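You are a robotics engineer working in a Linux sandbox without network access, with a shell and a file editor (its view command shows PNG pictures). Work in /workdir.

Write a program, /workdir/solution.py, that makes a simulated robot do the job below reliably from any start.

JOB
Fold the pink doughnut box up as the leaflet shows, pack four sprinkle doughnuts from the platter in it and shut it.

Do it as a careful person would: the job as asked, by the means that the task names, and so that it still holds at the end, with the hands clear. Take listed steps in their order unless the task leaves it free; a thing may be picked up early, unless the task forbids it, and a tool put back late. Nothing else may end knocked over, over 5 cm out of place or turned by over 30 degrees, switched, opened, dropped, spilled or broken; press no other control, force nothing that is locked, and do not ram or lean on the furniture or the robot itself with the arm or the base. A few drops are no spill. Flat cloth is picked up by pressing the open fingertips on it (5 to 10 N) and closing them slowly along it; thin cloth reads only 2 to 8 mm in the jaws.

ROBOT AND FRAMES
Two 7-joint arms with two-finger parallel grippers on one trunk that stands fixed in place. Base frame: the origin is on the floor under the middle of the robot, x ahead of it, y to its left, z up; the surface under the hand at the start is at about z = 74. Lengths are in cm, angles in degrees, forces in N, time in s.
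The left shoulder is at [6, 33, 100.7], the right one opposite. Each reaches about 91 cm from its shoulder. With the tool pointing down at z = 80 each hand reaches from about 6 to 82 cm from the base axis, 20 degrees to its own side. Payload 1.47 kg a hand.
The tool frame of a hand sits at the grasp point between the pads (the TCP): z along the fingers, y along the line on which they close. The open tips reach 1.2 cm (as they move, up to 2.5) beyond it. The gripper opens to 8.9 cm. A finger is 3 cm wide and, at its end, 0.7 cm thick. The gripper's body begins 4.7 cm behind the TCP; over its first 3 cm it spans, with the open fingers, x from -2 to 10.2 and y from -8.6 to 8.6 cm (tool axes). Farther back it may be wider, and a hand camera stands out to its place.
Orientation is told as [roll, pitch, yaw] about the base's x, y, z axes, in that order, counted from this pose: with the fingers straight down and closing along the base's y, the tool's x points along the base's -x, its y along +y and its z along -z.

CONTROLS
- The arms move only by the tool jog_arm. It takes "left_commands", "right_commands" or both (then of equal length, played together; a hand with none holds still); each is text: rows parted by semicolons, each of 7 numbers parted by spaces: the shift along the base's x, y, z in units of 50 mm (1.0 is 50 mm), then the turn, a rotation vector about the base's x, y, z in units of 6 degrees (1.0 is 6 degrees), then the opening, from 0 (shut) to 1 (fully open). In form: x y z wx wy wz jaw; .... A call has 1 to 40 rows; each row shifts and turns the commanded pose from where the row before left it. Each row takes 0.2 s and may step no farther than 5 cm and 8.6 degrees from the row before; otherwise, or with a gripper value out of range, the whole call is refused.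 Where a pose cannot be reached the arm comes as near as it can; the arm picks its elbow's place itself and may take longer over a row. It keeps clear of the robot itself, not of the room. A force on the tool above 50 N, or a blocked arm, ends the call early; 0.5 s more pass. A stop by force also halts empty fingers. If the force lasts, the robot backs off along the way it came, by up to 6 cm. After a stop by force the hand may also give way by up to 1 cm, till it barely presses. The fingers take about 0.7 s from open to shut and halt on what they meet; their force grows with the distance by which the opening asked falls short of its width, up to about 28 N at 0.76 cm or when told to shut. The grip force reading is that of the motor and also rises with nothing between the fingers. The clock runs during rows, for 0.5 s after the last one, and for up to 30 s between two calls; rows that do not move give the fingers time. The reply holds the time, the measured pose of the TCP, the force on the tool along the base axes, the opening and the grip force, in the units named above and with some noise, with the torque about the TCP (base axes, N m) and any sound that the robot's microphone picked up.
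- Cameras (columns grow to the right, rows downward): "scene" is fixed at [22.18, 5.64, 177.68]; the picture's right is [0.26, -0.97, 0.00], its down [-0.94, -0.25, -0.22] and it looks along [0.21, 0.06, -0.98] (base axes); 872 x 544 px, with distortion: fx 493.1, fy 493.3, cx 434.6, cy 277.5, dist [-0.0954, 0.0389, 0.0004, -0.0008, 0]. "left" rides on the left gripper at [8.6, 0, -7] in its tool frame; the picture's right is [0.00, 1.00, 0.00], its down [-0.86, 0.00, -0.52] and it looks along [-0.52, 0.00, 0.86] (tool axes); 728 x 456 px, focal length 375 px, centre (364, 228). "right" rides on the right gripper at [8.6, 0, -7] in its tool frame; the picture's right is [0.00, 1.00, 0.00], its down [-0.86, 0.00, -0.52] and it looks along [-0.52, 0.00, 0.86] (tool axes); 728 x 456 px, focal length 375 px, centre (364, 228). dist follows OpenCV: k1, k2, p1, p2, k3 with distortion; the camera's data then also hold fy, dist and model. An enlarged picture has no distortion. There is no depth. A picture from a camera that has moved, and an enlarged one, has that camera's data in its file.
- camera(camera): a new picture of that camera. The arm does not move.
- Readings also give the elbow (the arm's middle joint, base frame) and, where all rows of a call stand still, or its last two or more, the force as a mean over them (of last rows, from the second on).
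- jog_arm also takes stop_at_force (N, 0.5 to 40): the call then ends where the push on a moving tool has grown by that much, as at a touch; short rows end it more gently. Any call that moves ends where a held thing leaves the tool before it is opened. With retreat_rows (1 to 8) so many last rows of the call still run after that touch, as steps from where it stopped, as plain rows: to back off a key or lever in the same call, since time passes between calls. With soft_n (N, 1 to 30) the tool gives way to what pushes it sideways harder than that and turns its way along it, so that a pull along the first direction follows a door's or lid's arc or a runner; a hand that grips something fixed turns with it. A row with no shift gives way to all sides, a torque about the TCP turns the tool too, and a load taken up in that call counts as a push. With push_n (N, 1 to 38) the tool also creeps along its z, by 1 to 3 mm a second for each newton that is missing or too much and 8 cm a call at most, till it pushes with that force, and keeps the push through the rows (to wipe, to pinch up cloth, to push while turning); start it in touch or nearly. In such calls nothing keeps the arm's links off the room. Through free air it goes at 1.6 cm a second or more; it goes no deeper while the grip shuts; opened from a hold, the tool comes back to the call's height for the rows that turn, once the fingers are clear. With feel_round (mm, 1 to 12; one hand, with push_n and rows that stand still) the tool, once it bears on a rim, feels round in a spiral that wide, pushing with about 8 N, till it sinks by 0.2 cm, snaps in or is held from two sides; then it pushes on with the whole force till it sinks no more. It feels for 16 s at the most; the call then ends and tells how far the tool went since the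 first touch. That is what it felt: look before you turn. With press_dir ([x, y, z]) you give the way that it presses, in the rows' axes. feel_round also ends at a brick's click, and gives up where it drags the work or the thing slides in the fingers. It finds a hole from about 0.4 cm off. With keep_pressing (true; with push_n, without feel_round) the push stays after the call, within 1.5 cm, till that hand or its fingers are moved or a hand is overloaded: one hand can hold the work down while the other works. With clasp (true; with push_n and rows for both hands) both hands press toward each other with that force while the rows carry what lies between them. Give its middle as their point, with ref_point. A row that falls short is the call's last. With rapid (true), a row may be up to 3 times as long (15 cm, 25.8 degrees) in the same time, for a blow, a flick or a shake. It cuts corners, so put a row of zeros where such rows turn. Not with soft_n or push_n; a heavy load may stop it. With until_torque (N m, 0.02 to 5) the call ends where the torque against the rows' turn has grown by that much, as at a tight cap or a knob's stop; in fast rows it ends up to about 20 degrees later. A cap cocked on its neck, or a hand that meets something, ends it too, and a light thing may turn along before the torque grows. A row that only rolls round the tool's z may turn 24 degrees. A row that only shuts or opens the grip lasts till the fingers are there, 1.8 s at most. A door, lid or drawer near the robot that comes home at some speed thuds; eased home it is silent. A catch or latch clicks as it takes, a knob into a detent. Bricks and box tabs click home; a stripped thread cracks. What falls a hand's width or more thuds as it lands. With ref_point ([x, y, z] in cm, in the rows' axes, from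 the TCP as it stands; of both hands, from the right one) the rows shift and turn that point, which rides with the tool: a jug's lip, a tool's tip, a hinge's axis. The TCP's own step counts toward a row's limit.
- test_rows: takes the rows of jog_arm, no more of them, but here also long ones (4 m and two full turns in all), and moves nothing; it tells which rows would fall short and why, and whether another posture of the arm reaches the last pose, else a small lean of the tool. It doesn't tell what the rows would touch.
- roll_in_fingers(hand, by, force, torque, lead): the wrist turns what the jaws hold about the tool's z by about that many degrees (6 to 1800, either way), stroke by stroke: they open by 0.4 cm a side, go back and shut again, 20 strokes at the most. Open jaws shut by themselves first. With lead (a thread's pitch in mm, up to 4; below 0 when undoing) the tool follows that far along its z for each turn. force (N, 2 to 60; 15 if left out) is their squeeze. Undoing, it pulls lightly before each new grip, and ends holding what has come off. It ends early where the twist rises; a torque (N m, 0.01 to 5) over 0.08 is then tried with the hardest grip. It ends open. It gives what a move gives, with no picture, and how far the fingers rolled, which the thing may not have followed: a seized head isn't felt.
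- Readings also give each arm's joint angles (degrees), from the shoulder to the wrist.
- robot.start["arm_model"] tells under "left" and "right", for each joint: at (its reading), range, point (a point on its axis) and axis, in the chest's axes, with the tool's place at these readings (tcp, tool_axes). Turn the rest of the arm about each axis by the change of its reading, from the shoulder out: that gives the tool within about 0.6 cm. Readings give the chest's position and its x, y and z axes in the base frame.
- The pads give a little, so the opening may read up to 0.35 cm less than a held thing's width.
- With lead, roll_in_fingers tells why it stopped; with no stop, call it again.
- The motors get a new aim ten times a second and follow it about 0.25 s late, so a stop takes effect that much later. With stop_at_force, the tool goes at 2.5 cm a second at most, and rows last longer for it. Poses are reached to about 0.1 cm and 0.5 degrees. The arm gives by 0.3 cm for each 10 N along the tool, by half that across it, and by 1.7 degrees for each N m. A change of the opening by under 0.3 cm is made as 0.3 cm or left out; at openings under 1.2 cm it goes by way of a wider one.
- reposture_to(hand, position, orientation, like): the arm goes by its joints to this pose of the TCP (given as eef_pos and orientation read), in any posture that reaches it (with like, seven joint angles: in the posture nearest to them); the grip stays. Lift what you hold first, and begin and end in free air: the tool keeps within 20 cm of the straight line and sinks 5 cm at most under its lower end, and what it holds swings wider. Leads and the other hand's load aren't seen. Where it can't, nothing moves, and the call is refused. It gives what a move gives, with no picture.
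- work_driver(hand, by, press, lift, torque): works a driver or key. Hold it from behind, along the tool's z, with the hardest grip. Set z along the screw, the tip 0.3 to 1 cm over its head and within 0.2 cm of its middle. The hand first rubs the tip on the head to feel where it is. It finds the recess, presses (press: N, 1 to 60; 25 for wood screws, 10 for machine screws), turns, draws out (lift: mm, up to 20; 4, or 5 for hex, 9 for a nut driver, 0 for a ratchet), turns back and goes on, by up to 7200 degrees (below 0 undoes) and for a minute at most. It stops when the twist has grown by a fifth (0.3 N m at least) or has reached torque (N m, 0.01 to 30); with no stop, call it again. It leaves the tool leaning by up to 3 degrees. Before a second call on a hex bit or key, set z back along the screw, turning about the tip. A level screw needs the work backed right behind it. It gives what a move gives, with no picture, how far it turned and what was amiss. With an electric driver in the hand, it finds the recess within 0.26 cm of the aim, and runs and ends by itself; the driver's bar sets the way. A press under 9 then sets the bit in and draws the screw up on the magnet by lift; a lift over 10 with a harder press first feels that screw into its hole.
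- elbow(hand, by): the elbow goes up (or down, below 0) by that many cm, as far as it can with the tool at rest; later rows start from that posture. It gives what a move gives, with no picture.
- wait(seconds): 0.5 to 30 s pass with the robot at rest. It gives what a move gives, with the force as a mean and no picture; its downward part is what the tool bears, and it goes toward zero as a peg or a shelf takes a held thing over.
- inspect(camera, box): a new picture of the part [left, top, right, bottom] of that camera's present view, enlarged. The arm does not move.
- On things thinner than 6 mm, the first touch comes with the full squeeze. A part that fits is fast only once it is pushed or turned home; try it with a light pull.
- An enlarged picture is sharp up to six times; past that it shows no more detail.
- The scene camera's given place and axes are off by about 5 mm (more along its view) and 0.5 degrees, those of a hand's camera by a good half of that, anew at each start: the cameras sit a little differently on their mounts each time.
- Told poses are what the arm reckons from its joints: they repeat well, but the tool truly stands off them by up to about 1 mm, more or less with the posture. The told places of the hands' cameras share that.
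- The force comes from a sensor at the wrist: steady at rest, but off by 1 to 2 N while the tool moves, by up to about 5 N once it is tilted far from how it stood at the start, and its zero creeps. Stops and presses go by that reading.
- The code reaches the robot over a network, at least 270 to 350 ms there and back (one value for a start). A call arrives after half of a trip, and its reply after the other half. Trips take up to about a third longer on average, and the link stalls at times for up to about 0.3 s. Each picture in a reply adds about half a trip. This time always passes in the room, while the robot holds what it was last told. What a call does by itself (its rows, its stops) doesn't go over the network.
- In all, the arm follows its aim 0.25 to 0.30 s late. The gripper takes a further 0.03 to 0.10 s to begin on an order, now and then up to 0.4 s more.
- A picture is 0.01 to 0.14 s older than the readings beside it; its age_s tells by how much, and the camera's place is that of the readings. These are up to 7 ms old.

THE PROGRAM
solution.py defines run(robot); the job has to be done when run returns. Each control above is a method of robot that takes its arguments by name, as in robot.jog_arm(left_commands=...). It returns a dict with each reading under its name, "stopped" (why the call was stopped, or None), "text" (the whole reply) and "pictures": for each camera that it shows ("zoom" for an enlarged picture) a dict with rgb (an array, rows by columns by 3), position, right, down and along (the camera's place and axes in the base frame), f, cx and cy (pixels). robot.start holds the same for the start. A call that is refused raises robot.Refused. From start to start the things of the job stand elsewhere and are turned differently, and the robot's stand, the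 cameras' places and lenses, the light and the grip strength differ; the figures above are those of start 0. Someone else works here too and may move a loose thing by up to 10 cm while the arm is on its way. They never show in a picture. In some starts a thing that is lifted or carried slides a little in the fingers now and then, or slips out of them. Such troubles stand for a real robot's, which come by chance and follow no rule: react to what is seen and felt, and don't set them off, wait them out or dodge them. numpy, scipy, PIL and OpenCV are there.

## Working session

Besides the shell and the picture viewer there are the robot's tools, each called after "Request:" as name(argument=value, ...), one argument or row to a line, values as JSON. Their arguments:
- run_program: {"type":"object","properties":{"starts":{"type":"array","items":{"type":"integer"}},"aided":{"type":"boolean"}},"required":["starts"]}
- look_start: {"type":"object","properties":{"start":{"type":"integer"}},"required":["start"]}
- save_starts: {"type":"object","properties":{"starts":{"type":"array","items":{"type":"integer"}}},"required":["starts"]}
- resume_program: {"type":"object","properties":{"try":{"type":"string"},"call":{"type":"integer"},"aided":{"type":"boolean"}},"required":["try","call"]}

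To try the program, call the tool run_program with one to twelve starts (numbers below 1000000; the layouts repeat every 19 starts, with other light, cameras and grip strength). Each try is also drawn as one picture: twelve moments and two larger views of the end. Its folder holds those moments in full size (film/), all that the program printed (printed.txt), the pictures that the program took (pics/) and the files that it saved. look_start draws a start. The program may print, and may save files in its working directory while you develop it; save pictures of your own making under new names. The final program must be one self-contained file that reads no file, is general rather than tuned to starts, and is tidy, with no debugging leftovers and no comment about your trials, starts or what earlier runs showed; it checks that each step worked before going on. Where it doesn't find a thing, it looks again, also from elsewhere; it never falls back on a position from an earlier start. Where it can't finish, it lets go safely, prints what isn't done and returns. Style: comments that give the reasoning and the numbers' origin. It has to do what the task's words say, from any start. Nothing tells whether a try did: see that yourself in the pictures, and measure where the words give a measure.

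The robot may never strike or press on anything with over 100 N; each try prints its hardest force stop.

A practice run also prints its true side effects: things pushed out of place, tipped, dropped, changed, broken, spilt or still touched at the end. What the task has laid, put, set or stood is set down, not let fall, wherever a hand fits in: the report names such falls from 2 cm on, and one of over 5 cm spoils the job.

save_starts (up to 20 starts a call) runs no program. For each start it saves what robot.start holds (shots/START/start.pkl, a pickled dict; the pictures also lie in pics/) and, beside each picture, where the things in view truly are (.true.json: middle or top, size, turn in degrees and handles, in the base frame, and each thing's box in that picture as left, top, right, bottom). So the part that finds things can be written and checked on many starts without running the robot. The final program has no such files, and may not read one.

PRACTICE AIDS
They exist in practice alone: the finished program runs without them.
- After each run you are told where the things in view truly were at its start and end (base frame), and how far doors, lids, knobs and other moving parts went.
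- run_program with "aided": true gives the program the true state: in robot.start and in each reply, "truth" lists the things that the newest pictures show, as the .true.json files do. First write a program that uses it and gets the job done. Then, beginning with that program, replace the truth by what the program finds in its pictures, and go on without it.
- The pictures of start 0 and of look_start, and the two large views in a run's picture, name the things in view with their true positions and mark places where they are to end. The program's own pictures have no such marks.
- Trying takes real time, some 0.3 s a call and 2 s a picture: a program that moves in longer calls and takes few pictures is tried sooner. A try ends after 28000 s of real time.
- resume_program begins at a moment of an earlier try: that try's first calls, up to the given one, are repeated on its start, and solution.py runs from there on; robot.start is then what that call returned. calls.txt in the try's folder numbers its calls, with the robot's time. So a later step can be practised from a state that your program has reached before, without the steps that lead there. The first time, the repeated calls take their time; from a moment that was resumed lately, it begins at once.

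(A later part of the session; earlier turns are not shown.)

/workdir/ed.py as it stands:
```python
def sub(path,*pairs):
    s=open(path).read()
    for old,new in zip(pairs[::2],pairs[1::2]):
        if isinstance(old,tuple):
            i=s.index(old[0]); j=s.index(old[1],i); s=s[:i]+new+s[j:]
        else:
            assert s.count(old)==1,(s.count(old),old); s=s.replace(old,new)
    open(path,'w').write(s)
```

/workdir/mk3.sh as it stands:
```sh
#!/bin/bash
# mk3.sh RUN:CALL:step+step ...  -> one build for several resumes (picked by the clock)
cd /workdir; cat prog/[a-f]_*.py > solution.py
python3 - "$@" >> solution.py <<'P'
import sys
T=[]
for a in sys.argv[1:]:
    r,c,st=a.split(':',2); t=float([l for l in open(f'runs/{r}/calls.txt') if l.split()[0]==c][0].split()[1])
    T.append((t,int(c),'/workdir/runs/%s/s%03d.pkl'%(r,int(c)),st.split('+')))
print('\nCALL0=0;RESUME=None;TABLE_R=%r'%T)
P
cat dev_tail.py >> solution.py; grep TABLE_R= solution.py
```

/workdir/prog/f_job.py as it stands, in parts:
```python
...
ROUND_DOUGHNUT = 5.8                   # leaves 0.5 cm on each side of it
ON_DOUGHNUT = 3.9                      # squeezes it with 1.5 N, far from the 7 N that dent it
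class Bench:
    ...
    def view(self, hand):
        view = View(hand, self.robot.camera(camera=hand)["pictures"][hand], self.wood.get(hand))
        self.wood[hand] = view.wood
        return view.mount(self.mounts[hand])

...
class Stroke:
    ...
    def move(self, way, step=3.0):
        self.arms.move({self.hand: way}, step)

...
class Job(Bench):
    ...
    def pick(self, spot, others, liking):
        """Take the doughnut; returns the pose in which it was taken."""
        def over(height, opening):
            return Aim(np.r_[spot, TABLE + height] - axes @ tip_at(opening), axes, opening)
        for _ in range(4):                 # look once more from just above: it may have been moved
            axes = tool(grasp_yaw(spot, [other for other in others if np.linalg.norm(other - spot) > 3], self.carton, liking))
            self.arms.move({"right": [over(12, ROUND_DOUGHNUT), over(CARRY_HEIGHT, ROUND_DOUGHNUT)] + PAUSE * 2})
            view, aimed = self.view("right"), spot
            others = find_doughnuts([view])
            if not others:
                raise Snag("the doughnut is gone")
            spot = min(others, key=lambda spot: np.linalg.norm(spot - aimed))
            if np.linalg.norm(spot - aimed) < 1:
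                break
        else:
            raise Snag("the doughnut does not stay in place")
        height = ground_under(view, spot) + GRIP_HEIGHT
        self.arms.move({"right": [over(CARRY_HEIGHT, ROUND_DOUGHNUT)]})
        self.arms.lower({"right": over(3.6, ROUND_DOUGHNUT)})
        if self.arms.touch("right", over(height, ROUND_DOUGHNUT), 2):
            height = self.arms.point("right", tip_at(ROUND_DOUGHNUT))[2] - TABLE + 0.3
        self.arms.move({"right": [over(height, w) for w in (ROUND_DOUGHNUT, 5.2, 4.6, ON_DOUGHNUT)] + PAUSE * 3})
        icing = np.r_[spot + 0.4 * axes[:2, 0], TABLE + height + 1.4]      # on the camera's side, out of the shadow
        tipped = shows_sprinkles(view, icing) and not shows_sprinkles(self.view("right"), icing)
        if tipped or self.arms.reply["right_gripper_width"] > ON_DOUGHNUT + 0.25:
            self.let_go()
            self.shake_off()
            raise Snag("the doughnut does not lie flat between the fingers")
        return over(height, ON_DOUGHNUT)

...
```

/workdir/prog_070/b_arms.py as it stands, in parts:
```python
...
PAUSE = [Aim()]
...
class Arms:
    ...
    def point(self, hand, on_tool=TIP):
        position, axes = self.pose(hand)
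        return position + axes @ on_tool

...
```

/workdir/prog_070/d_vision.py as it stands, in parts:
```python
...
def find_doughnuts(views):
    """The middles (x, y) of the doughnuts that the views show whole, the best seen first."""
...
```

```bash
cd /workdir && cat prog/c_model.py prog/d_vision.py
```

```text
# ------------------------------------------------------------------------------------ the box

# The blank's measures, taken from pictures of it lying flat.  Creases lie at half the thickness.
CARD = 0.31
SIDE_U, SIDE_EDGE = 7.65, 12.77
EAR_V, EAR_END = 7.82, 13.78
WALL_V, WALL = 8.15, 5.11              # the front and back walls' creases, and their height
WALL_TOP, INNER_EDGE = 0.66, 18.95
LID_U, LID_LENGTH = 7.28, 15.3
WING_EDGE, TUCK = 11.52, 4.35
LID_V = WALL_V + WALL
TUCK_V = LID_V + LID_LENGTH
SIDES = {1: "far", -1: "near"}         # by the sign of u


def blank_panels():
    """name: (the panel that it hangs on, its convex outline, which begins with its crease)."""
    def across(v0, u0, v1, u1):
        return [(-u0, v0), (u0, v0), (u1, v1), (-u1, v1)]
    inner = LID_V + WALL_TOP
    panels = {
        "floor": (None, across(-WALL_V, SIDE_U, WALL_V, SIDE_U)),
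        "front wall": ("floor", across(-WALL_V, 7.83, -LID_V, 7.83)),
        "wall top": ("front wall", across(-LID_V, 7.83, -inner, 7.83)),
        "inner wall": ("wall top", across(-inner, 7.4, -INNER_EDGE, 7.1)),
        "back wall": ("floor", across(WALL_V, SIDE_U, LID_V, SIDE_U)),
        "lid": ("back wall", across(LID_V, LID_U, TUCK_V, LID_U)),
        "tuck": ("lid", across(TUCK_V, 6.7, TUCK_V + TUCK, 5.55)),
    }
    side = [(SIDE_U, EAR_V), (SIDE_U, -EAR_V), (SIDE_EDGE, -EAR_V), (SIDE_EDGE, EAR_V)]
    ear = [(7.98, EAR_V), (12.58, EAR_V), (12.58, 11.7), (11.5, EAR_END), (7.98, EAR_END)]
    wing = [(LID_U, 28.0), (LID_U, 13.95), (8.1, 14.1), (9.0, 14.7), (9.9, 15.7), (10.8, 17.1),
            (WING_EDGE, 18.7), (WING_EDGE, 26.3)]
    for su, at in SIDES.items():
        panels[at + " side"] = ("floor", np.multiply(side, (su, 1)))
        panels[at + " back ear"] = (at + " side", np.multiply(ear, (su, 1)))
        panels[at + " front ear"] = (at + " side", np.multiply(ear, (su, -1)))
        panels[at + " wing"] = ("lid", np.multiply(wing, (su, 1)))
    return {name: (parent, np.array(outline, float)) for name, (parent, outline) in panels.items()}


class Panel:
    """One flat piece of the blank as a convex slab, in the coordinates of the flat blank."""

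    def __init__(self, name, panels):
        self.parent, outline = panels[name]
        self.corners = np.c_[outline, np.full(len(outline), CARD / 2)]
        steps = np.roll(self.corners, -1, 0) - self.corners
        lengths = np.linalg.norm(steps, axis=1)
        along = steps / lengths[:, None]
        sense = np.sign(np.cross(along[0], along[1])[2])
        self.axis = sense * along[0]                    # a positive turn about it folds upward
        outward = sense * np.cross(along, UP)
        self.normals = np.vstack([UP, -UP, outward])
        self.offsets = np.r_[CARD, 0, (outward * self.corners).sum(1)]
        # Faces and creases are pink; a cut edge shows the board's white and black flutes.
        creases = [outline[0]] + [o[0] for parent, o in panels.values() if parent == name]
        creased = (np.abs(outward[:, :2] @ np.transpose(creases) - self.offsets[2:, None]) < 0.01).any(1)
        self.pink = np.r_[True, True, creased & (np.arange(len(outline)) == 0 if len(creases) == 1 else True)]
        # Points every 0.5 cm along the rims of both faces, for finding edges in pictures.
        rim = [(corner + t * d + dz * UP, d) for corner, d, length in zip(self.corners, along, lengths)
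               for t in np.linspace(0.3, length - 0.3, max(1, int(length / 0.5))) for dz in (-CARD / 2, CARD / 2)]
        self.rim, self.rim_along = np.array(rim).transpose(1, 0, 2)


PANELS = {name: Panel(name, blank_panels()) for name in blank_panels()}
RIM_PANEL = np.concatenate([np.full(len(p.rim), i) for i, p in enumerate(PANELS.values())])


def family(name):
    """The panel and all that hang on it."""
    return [name] + [kin for child, panel in PANELS.items() if panel.parent == name for kin in family(child)]


class Carton:
    """Where the box is (x, y, yaw) and how far each crease is bent."""

    def __init__(self, place, bends=None):
        self.place = np.array(place, float)
        self.bends = {name: 0.0 for name in PANELS} | dict(bends or {})
        self.origin, self.axes = np.array([*self.place[:2], TABLE]), rot("z", self.place[2])

    def bent(self, bends):
        return Carton(self.place, self.bends | bends)

    def moved(self, place):
        return Carton(place, self.bends)

    def to_base(self, points):
        return self.origin + np.asarray(points, float) @ self.axes.T

    def to_box(self, points):
        return (np.asarray(points, float) - self.origin) @ self.axes

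    def frames(self):
        """For each panel (R, t): its point p of the flat blank is now at R p + t."""
        frames = {None: (self.axes, self.origin)}
        for name, panel in PANELS.items():
            R, t = frames[panel.parent]
            Q = rot(panel.axis, self.bends[name])
            frames[name] = (R @ Q, t + R @ (panel.corners[0] - Q @ panel.corners[0]))
        del frames[None]
        return frames

    def rim(self):
        return np.vstack([PANELS[name].rim @ R.T + t for name, (R, t) in self.frames().items()])

    def rim_along(self):
        return np.vstack([PANELS[name].rim_along @ R.T for name, (R, _) in self.frames().items()])

    def cast(self, eye, rays):
        """How far each ray gets before it meets the box, and whether it meets pink there."""
        depth, pink = np.full(len(rays), np.inf), np.zeros(len(rays), bool)
        for name, (R, t) in self.frames().items():
            panel = PANELS[name]
            slope = rays @ (R @ panel.normals.T) + 1e-12
            reach = (panel.offsets - panel.normals @ (R.T @ (eye - t))) / slope
            entering = np.where(slope < 0, reach, -np.inf)
            enter, leave = entering.max(1), np.where(slope > 0, reach, np.inf).min(1)
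            first = (enter < leave) & (enter > 0) & (enter < depth)
            depth[first], pink[first] = enter[first], panel.pink[entering[first].argmax(1)]
        return depth, pink


# ------------------------------------------------------------------------------------- seeing

def disc(radius):
    size = 2 * int(round(radius)) + 1
    return cv2.getStructuringElement(cv2.MORPH_ELLIPSE, (size, size))


def sample(image, pixels):
    """The image's values at these pixel positions; NaN outside it."""
    flat = np.asarray(pixels, np.float32).reshape(-1, pixels.shape[-2], 2)
    return cv2.remap(image, flat[..., 0], flat[..., 1], cv2.INTER_LINEAR, borderValue=np.nan).reshape(pixels.shape[:-1])


class View:
    """A hand camera's picture, with its colours told apart."""

    def __init__(self, hand, picture, wood=None):
        self.hand = hand
        self.told = (np.array(picture["position"], float),
                     Rotation.from_matrix(np.transpose([picture[k] for k in ("right", "down", "along")])).as_matrix())
        self.f, self.centre = picture["f"], np.array([picture["cx"], picture["cy"]]) - 0.5
        self.mount(np.zeros(6))
        # Two shares of the brightness that shadows hardly change.  Against the wooden table, pink
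        # card has 0.13 more magenta and white things have 0.12 less yellow, whatever the light's
        # cast; so both are counted from the wood as this camera sees it.  The 30 calms dark pixels.
        r, g, b = cv2.GaussianBlur(picture["rgb"].astype(np.float32), (0, 0), 0.7).transpose(2, 0, 1)
        self.brightness = total = r + g + b + 30
        magenta, yellow = (r + b - 2 * g) / total, (r - b) / total
        table = (yellow > 0.19) & (magenta < 0.06)
        self.wood = wood or ((np.median(magenta[table]), np.median(yellow[table])) if table.any() else (-0.01, 0.24))
        self.pink = (magenta - np.float32(self.wood[0])) / np.float32(0.13)
        self.yellow = (yellow - np.float32(self.wood[1])) / np.float32(0.12) + 1
        # Wide black patches are fingers: what lies behind them is not known.
        black = ((total < 190) & (self.pink < 0.5)).astype(np.uint8)
        hidden = cv2.dilate(cv2.morphologyEx(black, cv2.MORPH_OPEN, disc(6)), disc(4)) > 0
        self.pink[hidden] = self.yellow[hidden] = np.nan

    def mount(self, error):
        """Apply the camera's mounting error: a shift and a turn, both in its own axes."""
        position, axes = self.told
        self.eye = position + axes @ error[:3]
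        self.axes = axes @ Rotation.from_rotvec(error[3:], degrees=True).as_matrix()
        return self

    def project(self, points):
        local = (points - self.eye) @ self.axes
        return self.centre + self.f * local[..., :2] / np.maximum(local[..., 2:], 0.1)

    def rays(self, pixels):
        rays = np.c_[(pixels - self.centre) / self.f, np.ones(len(pixels))] @ self.axes.T
        return rays / np.linalg.norm(rays, axis=1, keepdims=True)

    def pink_edges(self, carton, among=None):
        """Rim points at which this view should show pink ending: their numbers, their pixels
        and the picture's direction from pink to not pink."""
        points, along = carton.rim(), carton.rim_along()
        pixels = self.project(points)
        ids = np.flatnonzero(np.isfinite(sample(self.pink, pixels)) & (True if among is None else among))
        points, pixels = points[ids], pixels[ids]
        across = (self.project(points + 0.05 * along[ids]) - pixels)[:, ::-1] * (1, -1)
        across /= np.linalg.norm(across, axis=1, keepdims=True) + 1e-9
        probes = np.vstack([pixels + k * across for k in (-2.5, -0.4, 0.4, 2.5)])
        depth, pink = (a.reshape(4, -1) for a in carton.cast(self.eye, self.rays(probes)))
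        sense = pink[0].astype(int) + pink[1] - pink[2] - pink[3]
        keep = (np.abs(sense) == 2) & (depth[1:3].min(0) > np.linalg.norm(points - self.eye, axis=1) - 0.5)
        return ids[keep], pixels[keep], across[keep] * np.sign(sense[keep])[:, None]

    def edge_offsets(self, pixels, across, reach):
        """How many pixels from each expected edge the nearest real one lies (inf: none within
        reach, NaN: hidden)."""
        steps = np.arange(-reach - 1, reach + 1.01, 0.5)
        level = sample(self.pink, pixels[:, None] + steps[:, None] * across[:, None]) - 0.5
        before, after = level[:, :-1], level[:, 1:]
        falls = (before > 0) & (after <= 0)
        offsets = np.where(falls, steps[:-1] + 0.5 * before / np.where(falls, before - after, 1), np.inf)
        nearest = offsets[np.arange(len(offsets)), np.abs(offsets).argmin(1)]
        return np.where(np.isnan(level[:, np.abs(steps) <= 2]).any(1), np.nan, nearest)


def fit_edges(build, guess, spread, reaches):
    """Robust least squares that lays the model's pink edges on those of the pictures.

    build(x) gives the carton and its views for the parameters x; spread says how far each of
    them may be off the guess.  Each round searches less far (reaches, in pixels)."""
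    x, spread = np.array(guess, float), np.asarray(spread, float)
    for reach in reaches:
        carton, views = build(x)
        marks = []
        for view in views:
            ids, pixels, across = view.pink_edges(carton)
            offsets = view.edge_offsets(pixels, across, reach) if len(ids) else np.zeros(0)
            found = np.isfinite(offsets)
            marks.append((ids[found], across[found], (pixels * across).sum(1)[found] + offsets[found]))

        def misses(x):
            carton, views = build(x)
            rim = carton.rim()
            return np.concatenate([(view.project(rim[ids]) * across).sum(1) - seen
                                   for view, (ids, across, seen) in zip(views, marks)])
        miss = misses(x)
        slopes = np.transpose([(misses(x + 0.01 * unit) - miss) / 0.01 for unit in np.eye(len(x))])
        step = np.zeros(len(x))
        for _ in range(6):
            weighed = slopes.T / (1 + ((miss + slopes @ step) / (0.25 * reach)) ** 2)
            step = -np.linalg.solve(weighed @ slopes + np.diag(spread ** -2), weighed @ miss + (x - guess) / spread ** 2)
        x += step
    return x


def fit_carton(views, carton, loose=(), reaches=(20, 12, 6, 3, 3)):
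    """The carton's place, and the angles of the loose creases, from a near guess."""
    def build(x):
        return Carton(x[:3], carton.bends | dict(zip(loose, x[3:]))), views
    guess = np.r_[carton.place, [carton.bends[name] for name in loose]]
    return build(fit_edges(build, guess, [2, 2, 5] + [5] * len(loose), reaches))[0]


def count_edges(views, carton, names, within):
    """How many of these panels' expected edge points the pictures show within so many pixels,
    and how many they should show."""
    among = np.isin(RIM_PANEL, [list(PANELS).index(name) for name in names])
    hits = total = 0
    for view in views:
        ids, pixels, across = view.pink_edges(carton, among)
        if len(ids):
            offsets = view.edge_offsets(pixels, across, within)
            hits, total = hits + (np.abs(offsets) < within).sum(), total + (~np.isnan(offsets)).sum()
    return hits, total


def agreement(views, carton, names=PANELS, within=2):
    hits, total = count_edges(views, carton, names, within)
    return hits / (total + 2)


def likeliest(views, cartons):
    return max(cartons, key=lambda carton: agreement(views, carton, within=3))


def measure(views, carton, loose):
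    """The carton's place and the angles of the loose creases.  Where a flap is not about where
    it was expected, all angles are tried for it and for the panels that it carries."""
    carton = fit_carton(views, fit_carton(views, carton), loose)
    for name in (name for name in PANELS if name in loose):
        if agreement(views, carton, [name]) < 0.6:
            def score(angle):
                hits, total = count_edges(views, carton.bent({name: angle}), family(name), 3)
                return hits - 0.25 * total
            angles = [carton.bends[name], *range(-84 if "ear" in name else 0, 125, 4)]
            carton = fit_carton(views, carton.bent({name: max(angles, key=score)}), loose, (6, 3, 3))
    return carton


def fit_mounts(views, carton):
    """Each hand camera's mounting error, from views of the resting blank from several sides.

    The error turns with the hand while the blank stays, which tells the two apart.  The spreads
    are those that the cameras are said to have."""
    def build(x):
        errors = dict(zip(HANDS, x[3:].reshape(2, 6)))
        return carton.moved(x[:3]), [view.mount(errors[view.hand]) for view in views]
    x = fit_edges(build, np.r_[carton.place, np.zeros(12)], [2, 2, 5] + [0.3] * 12, (16, 10, 5, 3, 3))
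    return build(x)[0], dict(zip(HANDS, x[3:].reshape(2, 6)))


class Plan:
    """A patch of the table seen from straight above: rows run along x, columns along y."""

    def __init__(self, corner, size, cell):
        self.corner, self.cell = np.array(corner, float), cell
        self.shape = tuple(int(length / cell) for length in size)
        self.points = self.corner + cell * np.indices(self.shape).transpose(1, 2, 0)

    def cells(self, points):
        """Where points of the base frame lie in a layer, as OpenCV's (column, row)."""
        return ((points[..., :2] - self.corner) / self.cell)[..., ::-1]

    def layer(self, view, image, height):
        """The view's image laid onto the level plane at this height above the table."""
        return sample(image, view.project(np.dstack([self.points, np.full(self.shape, TABLE + height)])))


WORKTOP = Plan((0, -60), (105, 145), 0.5)


def footprint(plan, carton):
    """The cells that the box covers."""
    cover = np.zeros(plan.shape, np.uint8)
    for name, (R, t) in carton.frames().items():
        corners = np.round(plan.cells(PANELS[name].corners @ R.T + t) * 16).astype(np.int32)
        cv2.fillConvexPoly(cover, corners, 1, shift=4)
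    return cover


def search_carton(views, bends, yaws):
    """The place at which the box's footprint best covers pink, with no pink round it."""
    layers = np.array([WORKTOP.layer(view, view.pink, CARD) for view in views])
    pink = np.nansum(2 * layers.clip(0, 1) - 1, 0) / np.maximum(1, np.isfinite(layers).sum(0))
    around = Plan((-37, -37), (74.5, 74.5), WORKTOP.cell)
    half = around.shape[0] // 2
    pink = np.pad(pink.astype(np.float32), half)
    best = (-np.inf, None)
    for yaw in yaws:
        cover = footprint(around, Carton((0, 0, yaw), bends))
        template = 2.0 * cover - cv2.dilate(cover, disc(5))
        _, score, _, (column, row) = cv2.minMaxLoc(cv2.matchTemplate(pink, template.astype(np.float32), cv2.TM_CCORR))
        best = max(best, (score, (*WORKTOP.points[min(row, WORKTOP.shape[0] - 1), min(column, WORKTOP.shape[1] - 1)], yaw)))
    return Carton(best[1], bends)


def locate(views, bends, yaws, loose):
    """Find the box anywhere.  A raised lid misleads the search by some cm along the box, so the fit
    is begun at several places."""
    rough = search_carton(views, bends, yaws)
    starts = [rough.moved(rough.place + shift * rough.axes[:, 1]) for shift in range(-6, 7, 2)]
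    return measure(views, likeliest(views, [fit_carton(views, start, reaches=(16, 8, 4)) for start in starts]), loose)


class Room:
    """What the survey shows of the table: its near edge and the distance to all that stands on it."""

    def __init__(self, views, carton):
        layers = np.array([WORKTOP.layer(view, np.maximum(view.yellow, view.pink), 0) for view in views])
        seen = np.isfinite(layers).any(0)
        own = cv2.dilate(footprint(WORKTOP, carton), disc(1)) > 0
        # Bare wood in every view that shows the spot.  Opening and closing drop specks and the
        # box's own cut edges; doughnuts and the leaflet's pink drawings are islands apart.
        free = ((seen & ~(layers < 0.5).any(0)) | own).astype(np.uint8)
        free = cv2.morphologyEx(free | (self.near_box(carton, views) & seen), cv2.MORPH_OPEN, disc(2))
        labels = cv2.connectedComponents(free)[1]
        free = labels == np.bincount(labels[own]).argmax()
        x = WORKTOP.points[:, 0, 0]
        first = free.argmax(0)
        ends = free.any(0) & seen[np.maximum(first - 2, 0), np.arange(len(first))]
        self.edge = float(np.median(x[first[ends]])) if ends.any() else float(x[first[free.any(0)]].min())
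        blocked = cv2.morphologyEx((seen & ~free & (x[:, None] > self.edge + 2)).astype(np.uint8), cv2.MORPH_OPEN, disc(2))
        self.distance = WORKTOP.cell * (cv2.distanceTransform(1 - blocked, cv2.DIST_L2, 5)
                                        - cv2.distanceTransform(blocked, cv2.DIST_L2, 5))

    @staticmethod
    def near_box(carton, views):
        """The cells that the box's raised flaps hide from any of the views."""
        cover = np.zeros(WORKTOP.shape, np.uint8)
        rim = carton.rim()
        rim = rim[rim[:, 2] > TABLE + 1]
        for view in views:
            shadow = view.eye + (rim - view.eye) * ((view.eye[2] - TABLE) / (view.eye[2] - rim[:, 2:]))
            for column, row in np.round(WORKTOP.cells(shadow)).astype(int):
                cv2.circle(cover, (int(column), int(row)), 1, 1, -1)
        return cover

    def clearance(self, points):
        cells = np.round(WORKTOP.cells(points)).astype(int)
        return self.distance[cells[..., 1].clip(0, WORKTOP.shape[0] - 1), cells[..., 0].clip(0, WORKTOP.shape[1] - 1)]


DOUGHNUT_RADIUS = 2.42
PLATTER_FLOOR = 0.6
DOUGHNUT_MIDDLE = PLATTER_FLOOR + 1.1


def dough(view):
    """1 where the picture shows doughnut, 0 elsewhere: their yellow reads 1.8, wood's 1.3 at most."""
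    return np.clip((view.yellow - 1.25) / 0.25, 0, 1)


def ground_under(view, spot):
    """The height of what the doughnut lies on, told by the colour round it: table, card or platter."""
    ring = np.r_[spot, TABLE] + (DOUGHNUT_RADIUS + 0.8) * np.transpose([*cos_sin(np.arange(0, 360, 10)), np.zeros(36)])
    pink, yellow = (sample(image, view.project(ring)) for image in (view.pink, view.yellow))
    counts = [(np.abs(yellow - 1) < 0.3).sum(), (pink > 0.5).sum(), ((yellow < 0.6) & (pink < 0.5)).sum()]
    return (0, CARD, PLATTER_FLOOR)[np.argmax(counts)]


def shows_sprinkles(view, point):
    """Sprinkles vary the brightness round the point by 5 to 8 %, a doughnut's underside by under 2."""
    fine, coarse = (cv2.GaussianBlur(view.brightness, (0, 0), sigma) for sigma in (1, 4))
    patch = point + np.stack(np.meshgrid(*[np.linspace(-1.1, 1.1, 23)] * 2, [0]), -1).reshape(-1, 3)
    return np.median(sample(np.abs(fine / coarse - 1), view.project(patch))) > 0.03


def find_doughnuts(views):
    """The middles (x, y) of the doughnuts that the views show whole, the best seen first."""
    found = []
    for view in views:
        plan = Plan(view.eye[:2] - 45, (90, 90), 0.15)
        layer = plan.layer(view, dough(view), DOUGHNUT_MIDDLE)
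        layer, seen = np.nan_to_num(layer), np.isfinite(layer).astype(np.float32)
        kernel = disc(DOUGHNUT_RADIUS / plan.cell).astype(np.float32)
        share, whole = (cv2.filter2D(image, -1, kernel / kernel.sum()) for image in (layer, seen))
        while share.max() > 0.55:
            row, column = np.unravel_index(share.argmax(), share.shape)
            spot = plan.points[row, column]
            for _ in range(3):
                weight = layer * (np.linalg.norm(plan.points - spot, axis=2) < DOUGHNUT_RADIUS + 0.4)
                spot = np.tensordot(weight, plan.points, 2) / weight.sum()
            if whole[row, column] > 0.9:
                found.append((np.linalg.norm(spot - view.eye[:2]), spot))
            cv2.circle(share, (int(column), int(row)), int(3.6 / plan.cell), 0, -1)
    spots = []
    for _, spot in sorted(found, key=lambda item: item[0]):
        if all(np.linalg.norm(spot - other) > 3 for other in spots):
            spots.append(spot)
    return spots
```

```bash
cd /workdir && cat prog/e_plan.py; cat dev_tail.py; cat probe.py
```

```text
# ----------------------------------------------------------------- where the hands and box stand

# A hand's place on the box: the spot (u, v) of its tip and its axes, both in the box's frame.  The
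# two hands lean away from each other and turn their cameras away from each other's fingers.
Post = namedtuple("Post", "hand spot axes")
# A flat flap: a point of its crease, the worker at its free edge, and the hand that holds the blank
# in line with the worker's push so that it does not turn.  At the end of its stroke the worker
# leans back by so many degrees, to stay off the flap's face and off the holder.
Flap = namedtuple("Flap", "crease worker holder lean_back")
FLAPS = {
    "far side": Flap((SIDE_U, 0), Post("left", (SIDE_EDGE, 0), tool(90, 0, 20)),
                     Post("right", (-4, 0), tool(-90, -22, -12)), 15),
    "near side": Flap((-SIDE_U, 0), Post("right", (-SIDE_EDGE, 0), tool(-90, 0, -20)),
                      Post("left", (4, 0), tool(180, 11, 15)), 27),
    "front wall": Flap((-4.2, -WALL_V), Post("right", (-4.2, -19.15), tool(-180, -10)),     # by a tab's end
                       Post("left", (0, 4), tool(270, 0, 15)), 0),
    "far wing": Flap((LID_U, 21), Post("left", (WING_EDGE, 21), tool(270, 0, 15)),
                     Post("right", (-2.5, 21), tool(-20, -8, -25)), 15),
    "near wing": Flap((-LID_U, 21), Post("right", (-WING_EDGE, 21), tool(-90, 0, -20)),
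                      Post("left", (2.5, 21), tool(180, 15, 15)), 27),
    "tuck": Flap((0, TUCK_V), Post("left", (0, TUCK_V + TUCK), tool(180)),
                 Post("right", (0, 18), tool(-160, 0, -25)), 15),
}
# For the ears at each end of the sides: the sign of v, the worker and the holder.
EARS = {"back": (1, Post("left", (0, 12), tool(90, 0, 5)), Post("right", (0, -13), tool(-90, 0, -20))),
        "front": (-1, Post("right", (0, -9), tool(-90, 0, -5)), Post("left", (0, 18), tool(90, 0, 20)))}
# To slide the box: each hand's axes (in the base frame, since it does not turn with the box) and
# the spots on which it may bear, the longest lever first, each with the panel that must lie flat.
# The lid may overhang the table's edge, so the left hand has more to choose from.
SLIDERS = {"left": (tool(270, 0, 10), [("tuck", (0, 30.5))]
                    + [("lid", (u, v)) for v in (26.5, 21, 16, 11) for u in (0, 5, -5)]),
           "right": (tool(-90, 0, -10), [("front wall", (0, -10.7)), ("front wall", (0, -5)), ("floor", (0, 0))])}
WALL_HOLDER, WALL_HEIGHT = Post("right", (0, -7.75), tool(-180, 0, -35)), WALL + CARD
TUCK_PUSHER = Post("right", (0, -13), tool(-180, 0, -42))      # leant so far that only its tip meets the tuck
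# The doughnuts' places, 1.5 cm apart, each with the yaw at which the open fingers fit beside it.
SLOTS = [((3.15, 3.3), -135), ((-3.15, 3.3), -45), ((3.15, -3.0), -45), ((-3.15, -3.0), -135)]
BODY_CLEAR = 13                        # tips at this height pass over the tray, the platter and the flaps
LID_CLEAR = 24                         # and at this one over the raised lid
EASE = 12                              # the lean that a hand may add for reach, where leaning does no harm

# What the box's place must allow: these flaps, and these further posts with their cm of slack
# (the wrist comes 5.5 cm nearer with the full added lean).
Stage = namedtuple("Stage", "flaps posts")
TRAY_STAGE = Stage(("far side", "near side", "front wall"),
                   [(worker._replace(spot=(u, worker.spot[1])), 5.5) for _, worker, _ in EARS.values() for u in (-12, 12)])
LID_STAGE = Stage(("far wing", "near wing", "tuck"), [(Post("right", spot, tool(0)), 0) for spot, _ in SLOTS])


def placed(places, spots):
    """Where these spots (u, v) of the box lie with the box at each of the places (x, y, yaw)."""
    places, spots = np.asarray(places, float)[..., None, :], np.asarray(spots, float)
    c, s = cos_sin(places[..., 2])
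    x = places[..., 0] + c * spots[:, 0] - s * spots[:, 1]
    y = places[..., 1] + s * spots[:, 0] + c * spots[:, 1]
    return np.stack([x, y, np.full_like(x, TABLE)], -1)


def awkwardness(places, carton, room, stage):
    """The sum of the squares of the cm by which each place lacks room or reach for the stage."""
    outline = carton.to_box(carton.rim()[::6])[:, :2]
    fingers, posts = [], list(stage.posts)
    for flap in (FLAPS[name] for name in stage.flaps):
        outward = np.sign(np.subtract(flap.worker.spot, flap.crease))
        fingers += [flap.worker.spot + 2.3 * outward + k * outward[::-1] for k in (-3, 0, 3)]
        posts += [(flap.worker, 0), (flap.holder, 4)]
    fingers = placed(places, fingers)
    lacks = [2.0 - room.clearance(placed(places, outline)).min(-1), 1.5 - room.clearance(fingers).min(-1),
             room.edge + 0.5 - fingers[..., 0].min(-1)]
    lacks += [overreach(post.hand, placed(places, [post.spot])[:, 0] + height * UP, post.axes) - slack
              for post, slack in posts for height in (0, BODY_CLEAR)]
    return (np.maximum(0, lacks) ** 2).sum(0)


def best_place(carton, room, stage):
    """A place that suits the stage, not far off and toward the middle of the arms' common reach.
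    Beyond 8 degrees of yaw the wrists run out of turn."""
    places = np.stack(np.meshgrid(np.arange(36, 62), np.arange(-10, 38), np.arange(-8, 9, 4)), -1).reshape(-1, 3)
    places = np.vstack([places, (*carton.place[:2], np.clip(carton.place[2], -8, 8))])
    distance = np.linalg.norm((places - carton.place) * (1, 1, 0.2), axis=1)
    off_middle = np.linalg.norm((places - (47, 17, 0)) * (1, 0.6, 0.5), axis=1)
    return places[(awkwardness(places, carton, room, stage) + 0.02 * distance + 0.004 * off_middle ** 2).argmin()]


def slide_path(carton, room, goal):
    """Places on a way to the goal that keeps the box off other things: two legs with the best bend."""
    outline = carton.to_box(carton.rim()[::6])[:, :2]
    shifts = np.stack(np.meshgrid(np.arange(-12, 13, 3), np.arange(-12, 13, 3), (-0.5, 0, 0.5)), -1).reshape(-1, 1, 3)
    bend = (carton.place + goal) / 2 + shifts * (1, 1, goal[2] - carton.place[2])
    k = np.linspace(0, 1, 16)[1:, None]
    paths = np.concatenate([carton.place + k * (bend - carton.place), bend + k * (goal - bend)], 1)
    lack = np.maximum(0, 1.0 - room.clearance(placed(paths, outline)).min(-1))
    overhang = np.maximum(0, room.edge + 6 - paths[..., 0])
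    cost = (lack ** 2 + overhang ** 2).sum(1) + 0.1 * np.linalg.norm(shifts[:, 0], axis=1)
    return paths[cost.argmin()]


def slide_posts(hand, carton, room, path):
    """Those of the hand's posts that lie flat, on the table and within reach all along the path."""
    (upright, choices), posts = SLIDERS[hand], []
    for panel, spot in choices:
        track = placed([carton.place, *path], [spot])[:, 0]
        tips = np.vstack([track, track[0] + BODY_CLEAR * UP])
        axes = eased(hand, tips, upright, 26)
        flat = carton.frames()[panel][0][2, 2] > cos_sin(5)[0]
        if flat and track[:, 0].min() > room.edge + 2 and overreach(hand, tips, axes).max() < 0.5:
            posts.append(Post(hand, spot, carton.axes.T @ axes))
    return posts


def grasp_yaw(spot, others, carton, liking):
    """The right hand's yaw at which its open fingers best clear other doughnuts and the box's walls.

    Over this range of yaws the camera stays on the robot's side, away from the leaflet."""
    fingers = np.array([(x, side * y, 0) for side in (-1, 1) for x, y in ((-1.5, 3.5), (0, 4.1), (1.5, 3.5), (0, 2.9))])

    def cost(yaw):
        points = np.r_[spot, TABLE] + fingers @ tool(yaw).T
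        gaps = [np.abs((np.abs(carton.to_box(points)[:, :2]) - 7.7).max(1)).min() - 0.3]
        gaps += [np.linalg.norm(points[:, :2] - other, axis=1).min() - DOUGHNUT_RADIUS for other in others]
        return max(0, 1.2 - min(gaps)) + 0.001 * abs(yaw - liking)
    return min(range(-150, 1, 15), key=cost)


# ---- dev only
import pickle, time, os, traceback
np.set_printoptions(suppress=True,precision=2,linewidth=200)
TN={'near side':'left side','far side':'right side','near front ear':'left front ear','far front ear':'right front ear','near back ear':'left back ear','far back ear':'right back ear','near wing':'left lid wing','far wing':'right lid wing','tuck':'lid flap'}
SH={'near side':'NS','far side':'FS','near front ear':'NFE','far front ear':'FFE','near back ear':'NBE','far back ear':'FBE','near wing':'NW','far wing':'FWi','tuck':'TU','front wall':'FW','wall top':'WT','inner wall':'IW','back wall':'BW','lid':'LID'}
class Spy:
    def __init__(s,robot):
        s.r=robot; s.T={}; s.n=CALL0; s.log=open('log.txt','w'); s.last={}; s.start=robot.start; s.Refused=robot.Refused; s.upd(robot.start); s.pics=[]; s.dn=[]
        if 'arm_model' not in s.start: s.start=dict(s.start,arm_model=pickle.load(open('/workdir/shots/3/start.pkl','rb'))['arm_model'])
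    def upd(s,r):
        for t in r.get('truth',[]): s.T[t['name'].replace('pink doughnut box ','')]=t
        s.dn=[t['centre'] for t in r.get('truth',[]) if t['name']=='sprinkle doughnut']
    def bends(s): return {n:s.T.get(TN.get(n,n),{}).get('now',0) for n in SH}
    def __getattr__(s,name):
        def call(**kw):
            import sys
            f=sys._getframe(1); who=[]
            while f and len(who)<3:
                if f.f_code.co_name not in('move','<listcomp>','<lambda>','act','until','wrapped'): who.append(f.f_code.co_name)
                f=f.f_back
            r=getattr(s.r,name)(**kw); s.n+=1; s.upd(r); out='%d %s'%(s.n,'<'.join(who))
            if name=='camera':
                p=dict(r['pictures'][kw['camera']]); p['rgb']=cv2.imencode('.png',p['rgb'])[1]
                pickle.dump(dict(n=s.n,hand=kw['camera'],pic=p,truth=dict(s.T),who=who),open('v%03d.pkl'%s.n,'wb'))
            elif JOB and JOB[0].carton:
                c=JOB[0].carton
                for h in HANDS:
                    if h+'_commands' in kw:
                        R=Rotation.from_euler('xyz',r[h+'_orientation'],degrees=True).as_matrix()@DOWN
                        out+=' %s%s F%s w%.1f'%(h[0],c.to_box(r[h+'_eef_pos']+R@tip_at(r[h+'_gripper_width'])).round(2 if 'edge' in who[0] or 'lift' in who[0] else 1),(r[h+'_contact_force']@c.axes).round(0),r[h+'_gripper_width'])
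                        if r[h+'_finger_force']>0.6 and r[h+'_gripper_width']>.2: out+=' g%.1f'%r[h+'_finger_force']
                    elif np.linalg.norm(r[h+'_contact_force'])>5: out+=' (%sF%s)'%(h[0],(r[h+'_contact_force']@c.axes).round(0))
            if name=='jog_arm' and (who[0]=='hold' or 'meet' in r['text'] or 'limit' in str(r['stopped'])):
                print('J',s.n,*[h[0]+str(np.round(r[h+'_joint angles']).astype(int))+str(np.round(r[h+'_elbow']).astype(int)) for h in HANDS],file=s.log)
            b=s.T.get('pink doughnut box')
            now={SH[k]:round(v) for k,v in s.bends().items()}
            if b: now['box']=(*b['centre'][:2],b['yaw'],b['tilt'])
            out+=' '+' '.join('%s%s'%(k,v) for k,v in now.items() if v!=s.last.get(k,0) and (k!='box' or 'box' not in s.last or np.abs(np.subtract(v,s.last[k])).max()>.15))
            if 'box' in now and 'box' in s.last and np.abs(np.subtract(now['box'],s.last['box'])).max()<=.15: now['box']=s.last['box']
            s.last=now
            extra=[l[:110] for l in r['text'].split('\n') if name!='camera' and not l.startswith(('clock','stops so','left_','right_','chest','left joints allow','right joints allow'))]
            print(out.replace('. ',' ').replace('.]',']').replace('  ',' '),' | '.join(extra),file=s.log,flush=True)
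            return r
        return call
JOB=[]
def _wrap(name):
    f=getattr(Bench,name)
    def wrapped(self,*a,**k):
        r=f(self,*a,**k); s=self.robot; c=self.carton; tb=s.bends(); b=s.T.get('pink doughnut box')
        loose=a[0] if a else ()
        line='== %d %s %s'%(s.n,name,c.place.round(1))+(' err%s'%(c.place-[*b['centre'][:2],b['yaw']]).round(1) if b else '')
        line+=' '+' '.join('%s %.0f/%.0f'%(SH[n],c.bends[n],tb[n]) for n in loose)
        line+=' ag%.2f'%agreement(r,c) if r else ' edge%.1f dn%d'%(self.room.edge,len(self.doughnuts))
        print(line,file=s.log,flush=True)
        pickle.dump(dict(place=c.place,bends=c.bends,mounts=self.mounts,wood=self.wood,room=(self.room.edge,self.room.distance),doughnuts=self.doughnuts,headroom=self.headroom),open('s%03d.pkl'%s.n,'wb'))
        return r
    setattr(Bench,name,wrapped)
_wrap('look'); _wrap('survey')
_init=Bench.__init__
def _i(self,robot): _init(self,robot); JOB[:]=[self]
Bench.__init__=_i
_print=print
def print(*a,**k):
    _print(*a,**k)
    if 'file' not in k and JOB: _print('!!',*a,file=JOB[0].robot.log,flush=True)
_run=run
def run(robot):
    global CALL0,RESUME,STEPS
    if 'TABLE_R' in globals(): _,CALL0,RESUME,STEPS=min(TABLE_R,key=lambda e:abs(e[0]-robot.start['clock']))
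    spy=Spy(robot); t=time.time()
    try:
        if not RESUME: _run(spy)
        else:
            j=Job(spy); st=pickle.load(open(RESUME,'rb'))
            j.carton=Carton(st['place'],st['bends']); j.mounts=st['mounts']; j.wood=st['wood']; j.doughnuts=st['doughnuts']; j.headroom=st['headroom']
            j.stage=LID_STAGE if CALL0>200 else TRAY_STAGE; j.room=Room.__new__(Room); j.room.edge,j.room.distance=st['room']
            for step in STEPS: eval('j.'+step+('' if '(' in step else '()'))
    except Exception: print(traceback.format_exc()[-700:])
    print('calls',spy.n,'real %.0f'%(time.time()-t),{SH[k]:round(v) for k,v in spy.bends().items()})

def probe(self,height,ws,pause,liking=-70,dy=0,recover=False,w0=ROUND_DOUGHNUT):
    others=[np.array(s) for s in ((50.6,-19.8),(43.7,-23.5))]; spot=others[0]
    def over(height, opening): return Aim(np.r_[spot, TABLE + height] - axes @ tip_at(opening), axes, opening)
    def tell(tag):
        v=self.view('right'); r=self.arms.reply
        print(tag,self.robot.n,r['right_gripper_width'],r['right_finger_force'],r['right_contact_force'],[c for c in self.robot.dn if c[1]<0 and c[0]>46])
    axes = tool(grasp_yaw(spot, [o for o in others if np.linalg.norm(o - spot) > 3], self.carton, liking))
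    self.arms.move({"right": [over(12, w0), over(CARRY_HEIGHT, w0)] + PAUSE * 2})
    view=self.view('right'); aimed=spot; spot=min(find_doughnuts([view]), key=lambda s: np.linalg.norm(s - aimed))+dy*axes[:2,1]
    self.arms.move({"right": [over(CARRY_HEIGHT, w0)]})
    self.arms.lower({"right": over(3.6, w0)})
    self.arms.touch("right", over(height, w0), 2); tell('down')
    for w in ws:
        self.arms.move({"right": [over(height, w)] + PAUSE * pause}); tell(w)
        if recover and self.arms.reply['right_gripper_width']>w+0.2: break
    if recover:
        self.let_go(); tell('let go'); self.shake_off(); tell('shaken'); self.pack()
Job.probe=probe
```

```bash
cd /workdir && python3 - <<'P'
from ed import sub
sub('prog/f_job.py',
'''        self.arms.move({"right": [over(height, w) for w in (ROUND_DOUGHNUT, 5.2, 4.6, ON_DOUGHNUT)] + PAUSE * 3})
''','''        # The arm strays by a mm on its way down, and a finger that meets the dough alone can hook it.
        for seen in find_doughnuts([self.view("right")]):
            if np.linalg.norm(seen - spot) < 0.6:
                spot = spot + (seen - self.arms.point("right")[:2]) @ axes[:2, 1] * axes[:2, 1]
        self.arms.move({"right": [over(height, ROUND_DOUGHNUT)] + PAUSE * 2
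                        + [over(height, w) for w in (5.2, 4.6, ON_DOUGHNUT)] + PAUSE * 3})
''')
P
./mk3.sh 070_start22:317:pack; awk 'length>120 {print FILENAME": "FNR": "length}' prog/*.py
```

```text
CALL0=0;RESUME=None;TABLE_R=[(809.2, 317, '/workdir/runs/070_start22/s317.pkl', ['pack'])]
prog/d_vision.py: 107: 121
prog/d_vision.py: 209: 124
prog/d_vision.py: 238: 123
prog/e_plan.py: 47: 123
prog/f_job.py: 8: 123
prog/f_job.py: 264: 121
prog/f_job.py: 268: 121
prog/f_job.py: 366: 126
prog/f_job.py: 455: 121
prog/f_job.py: 591: 126
```

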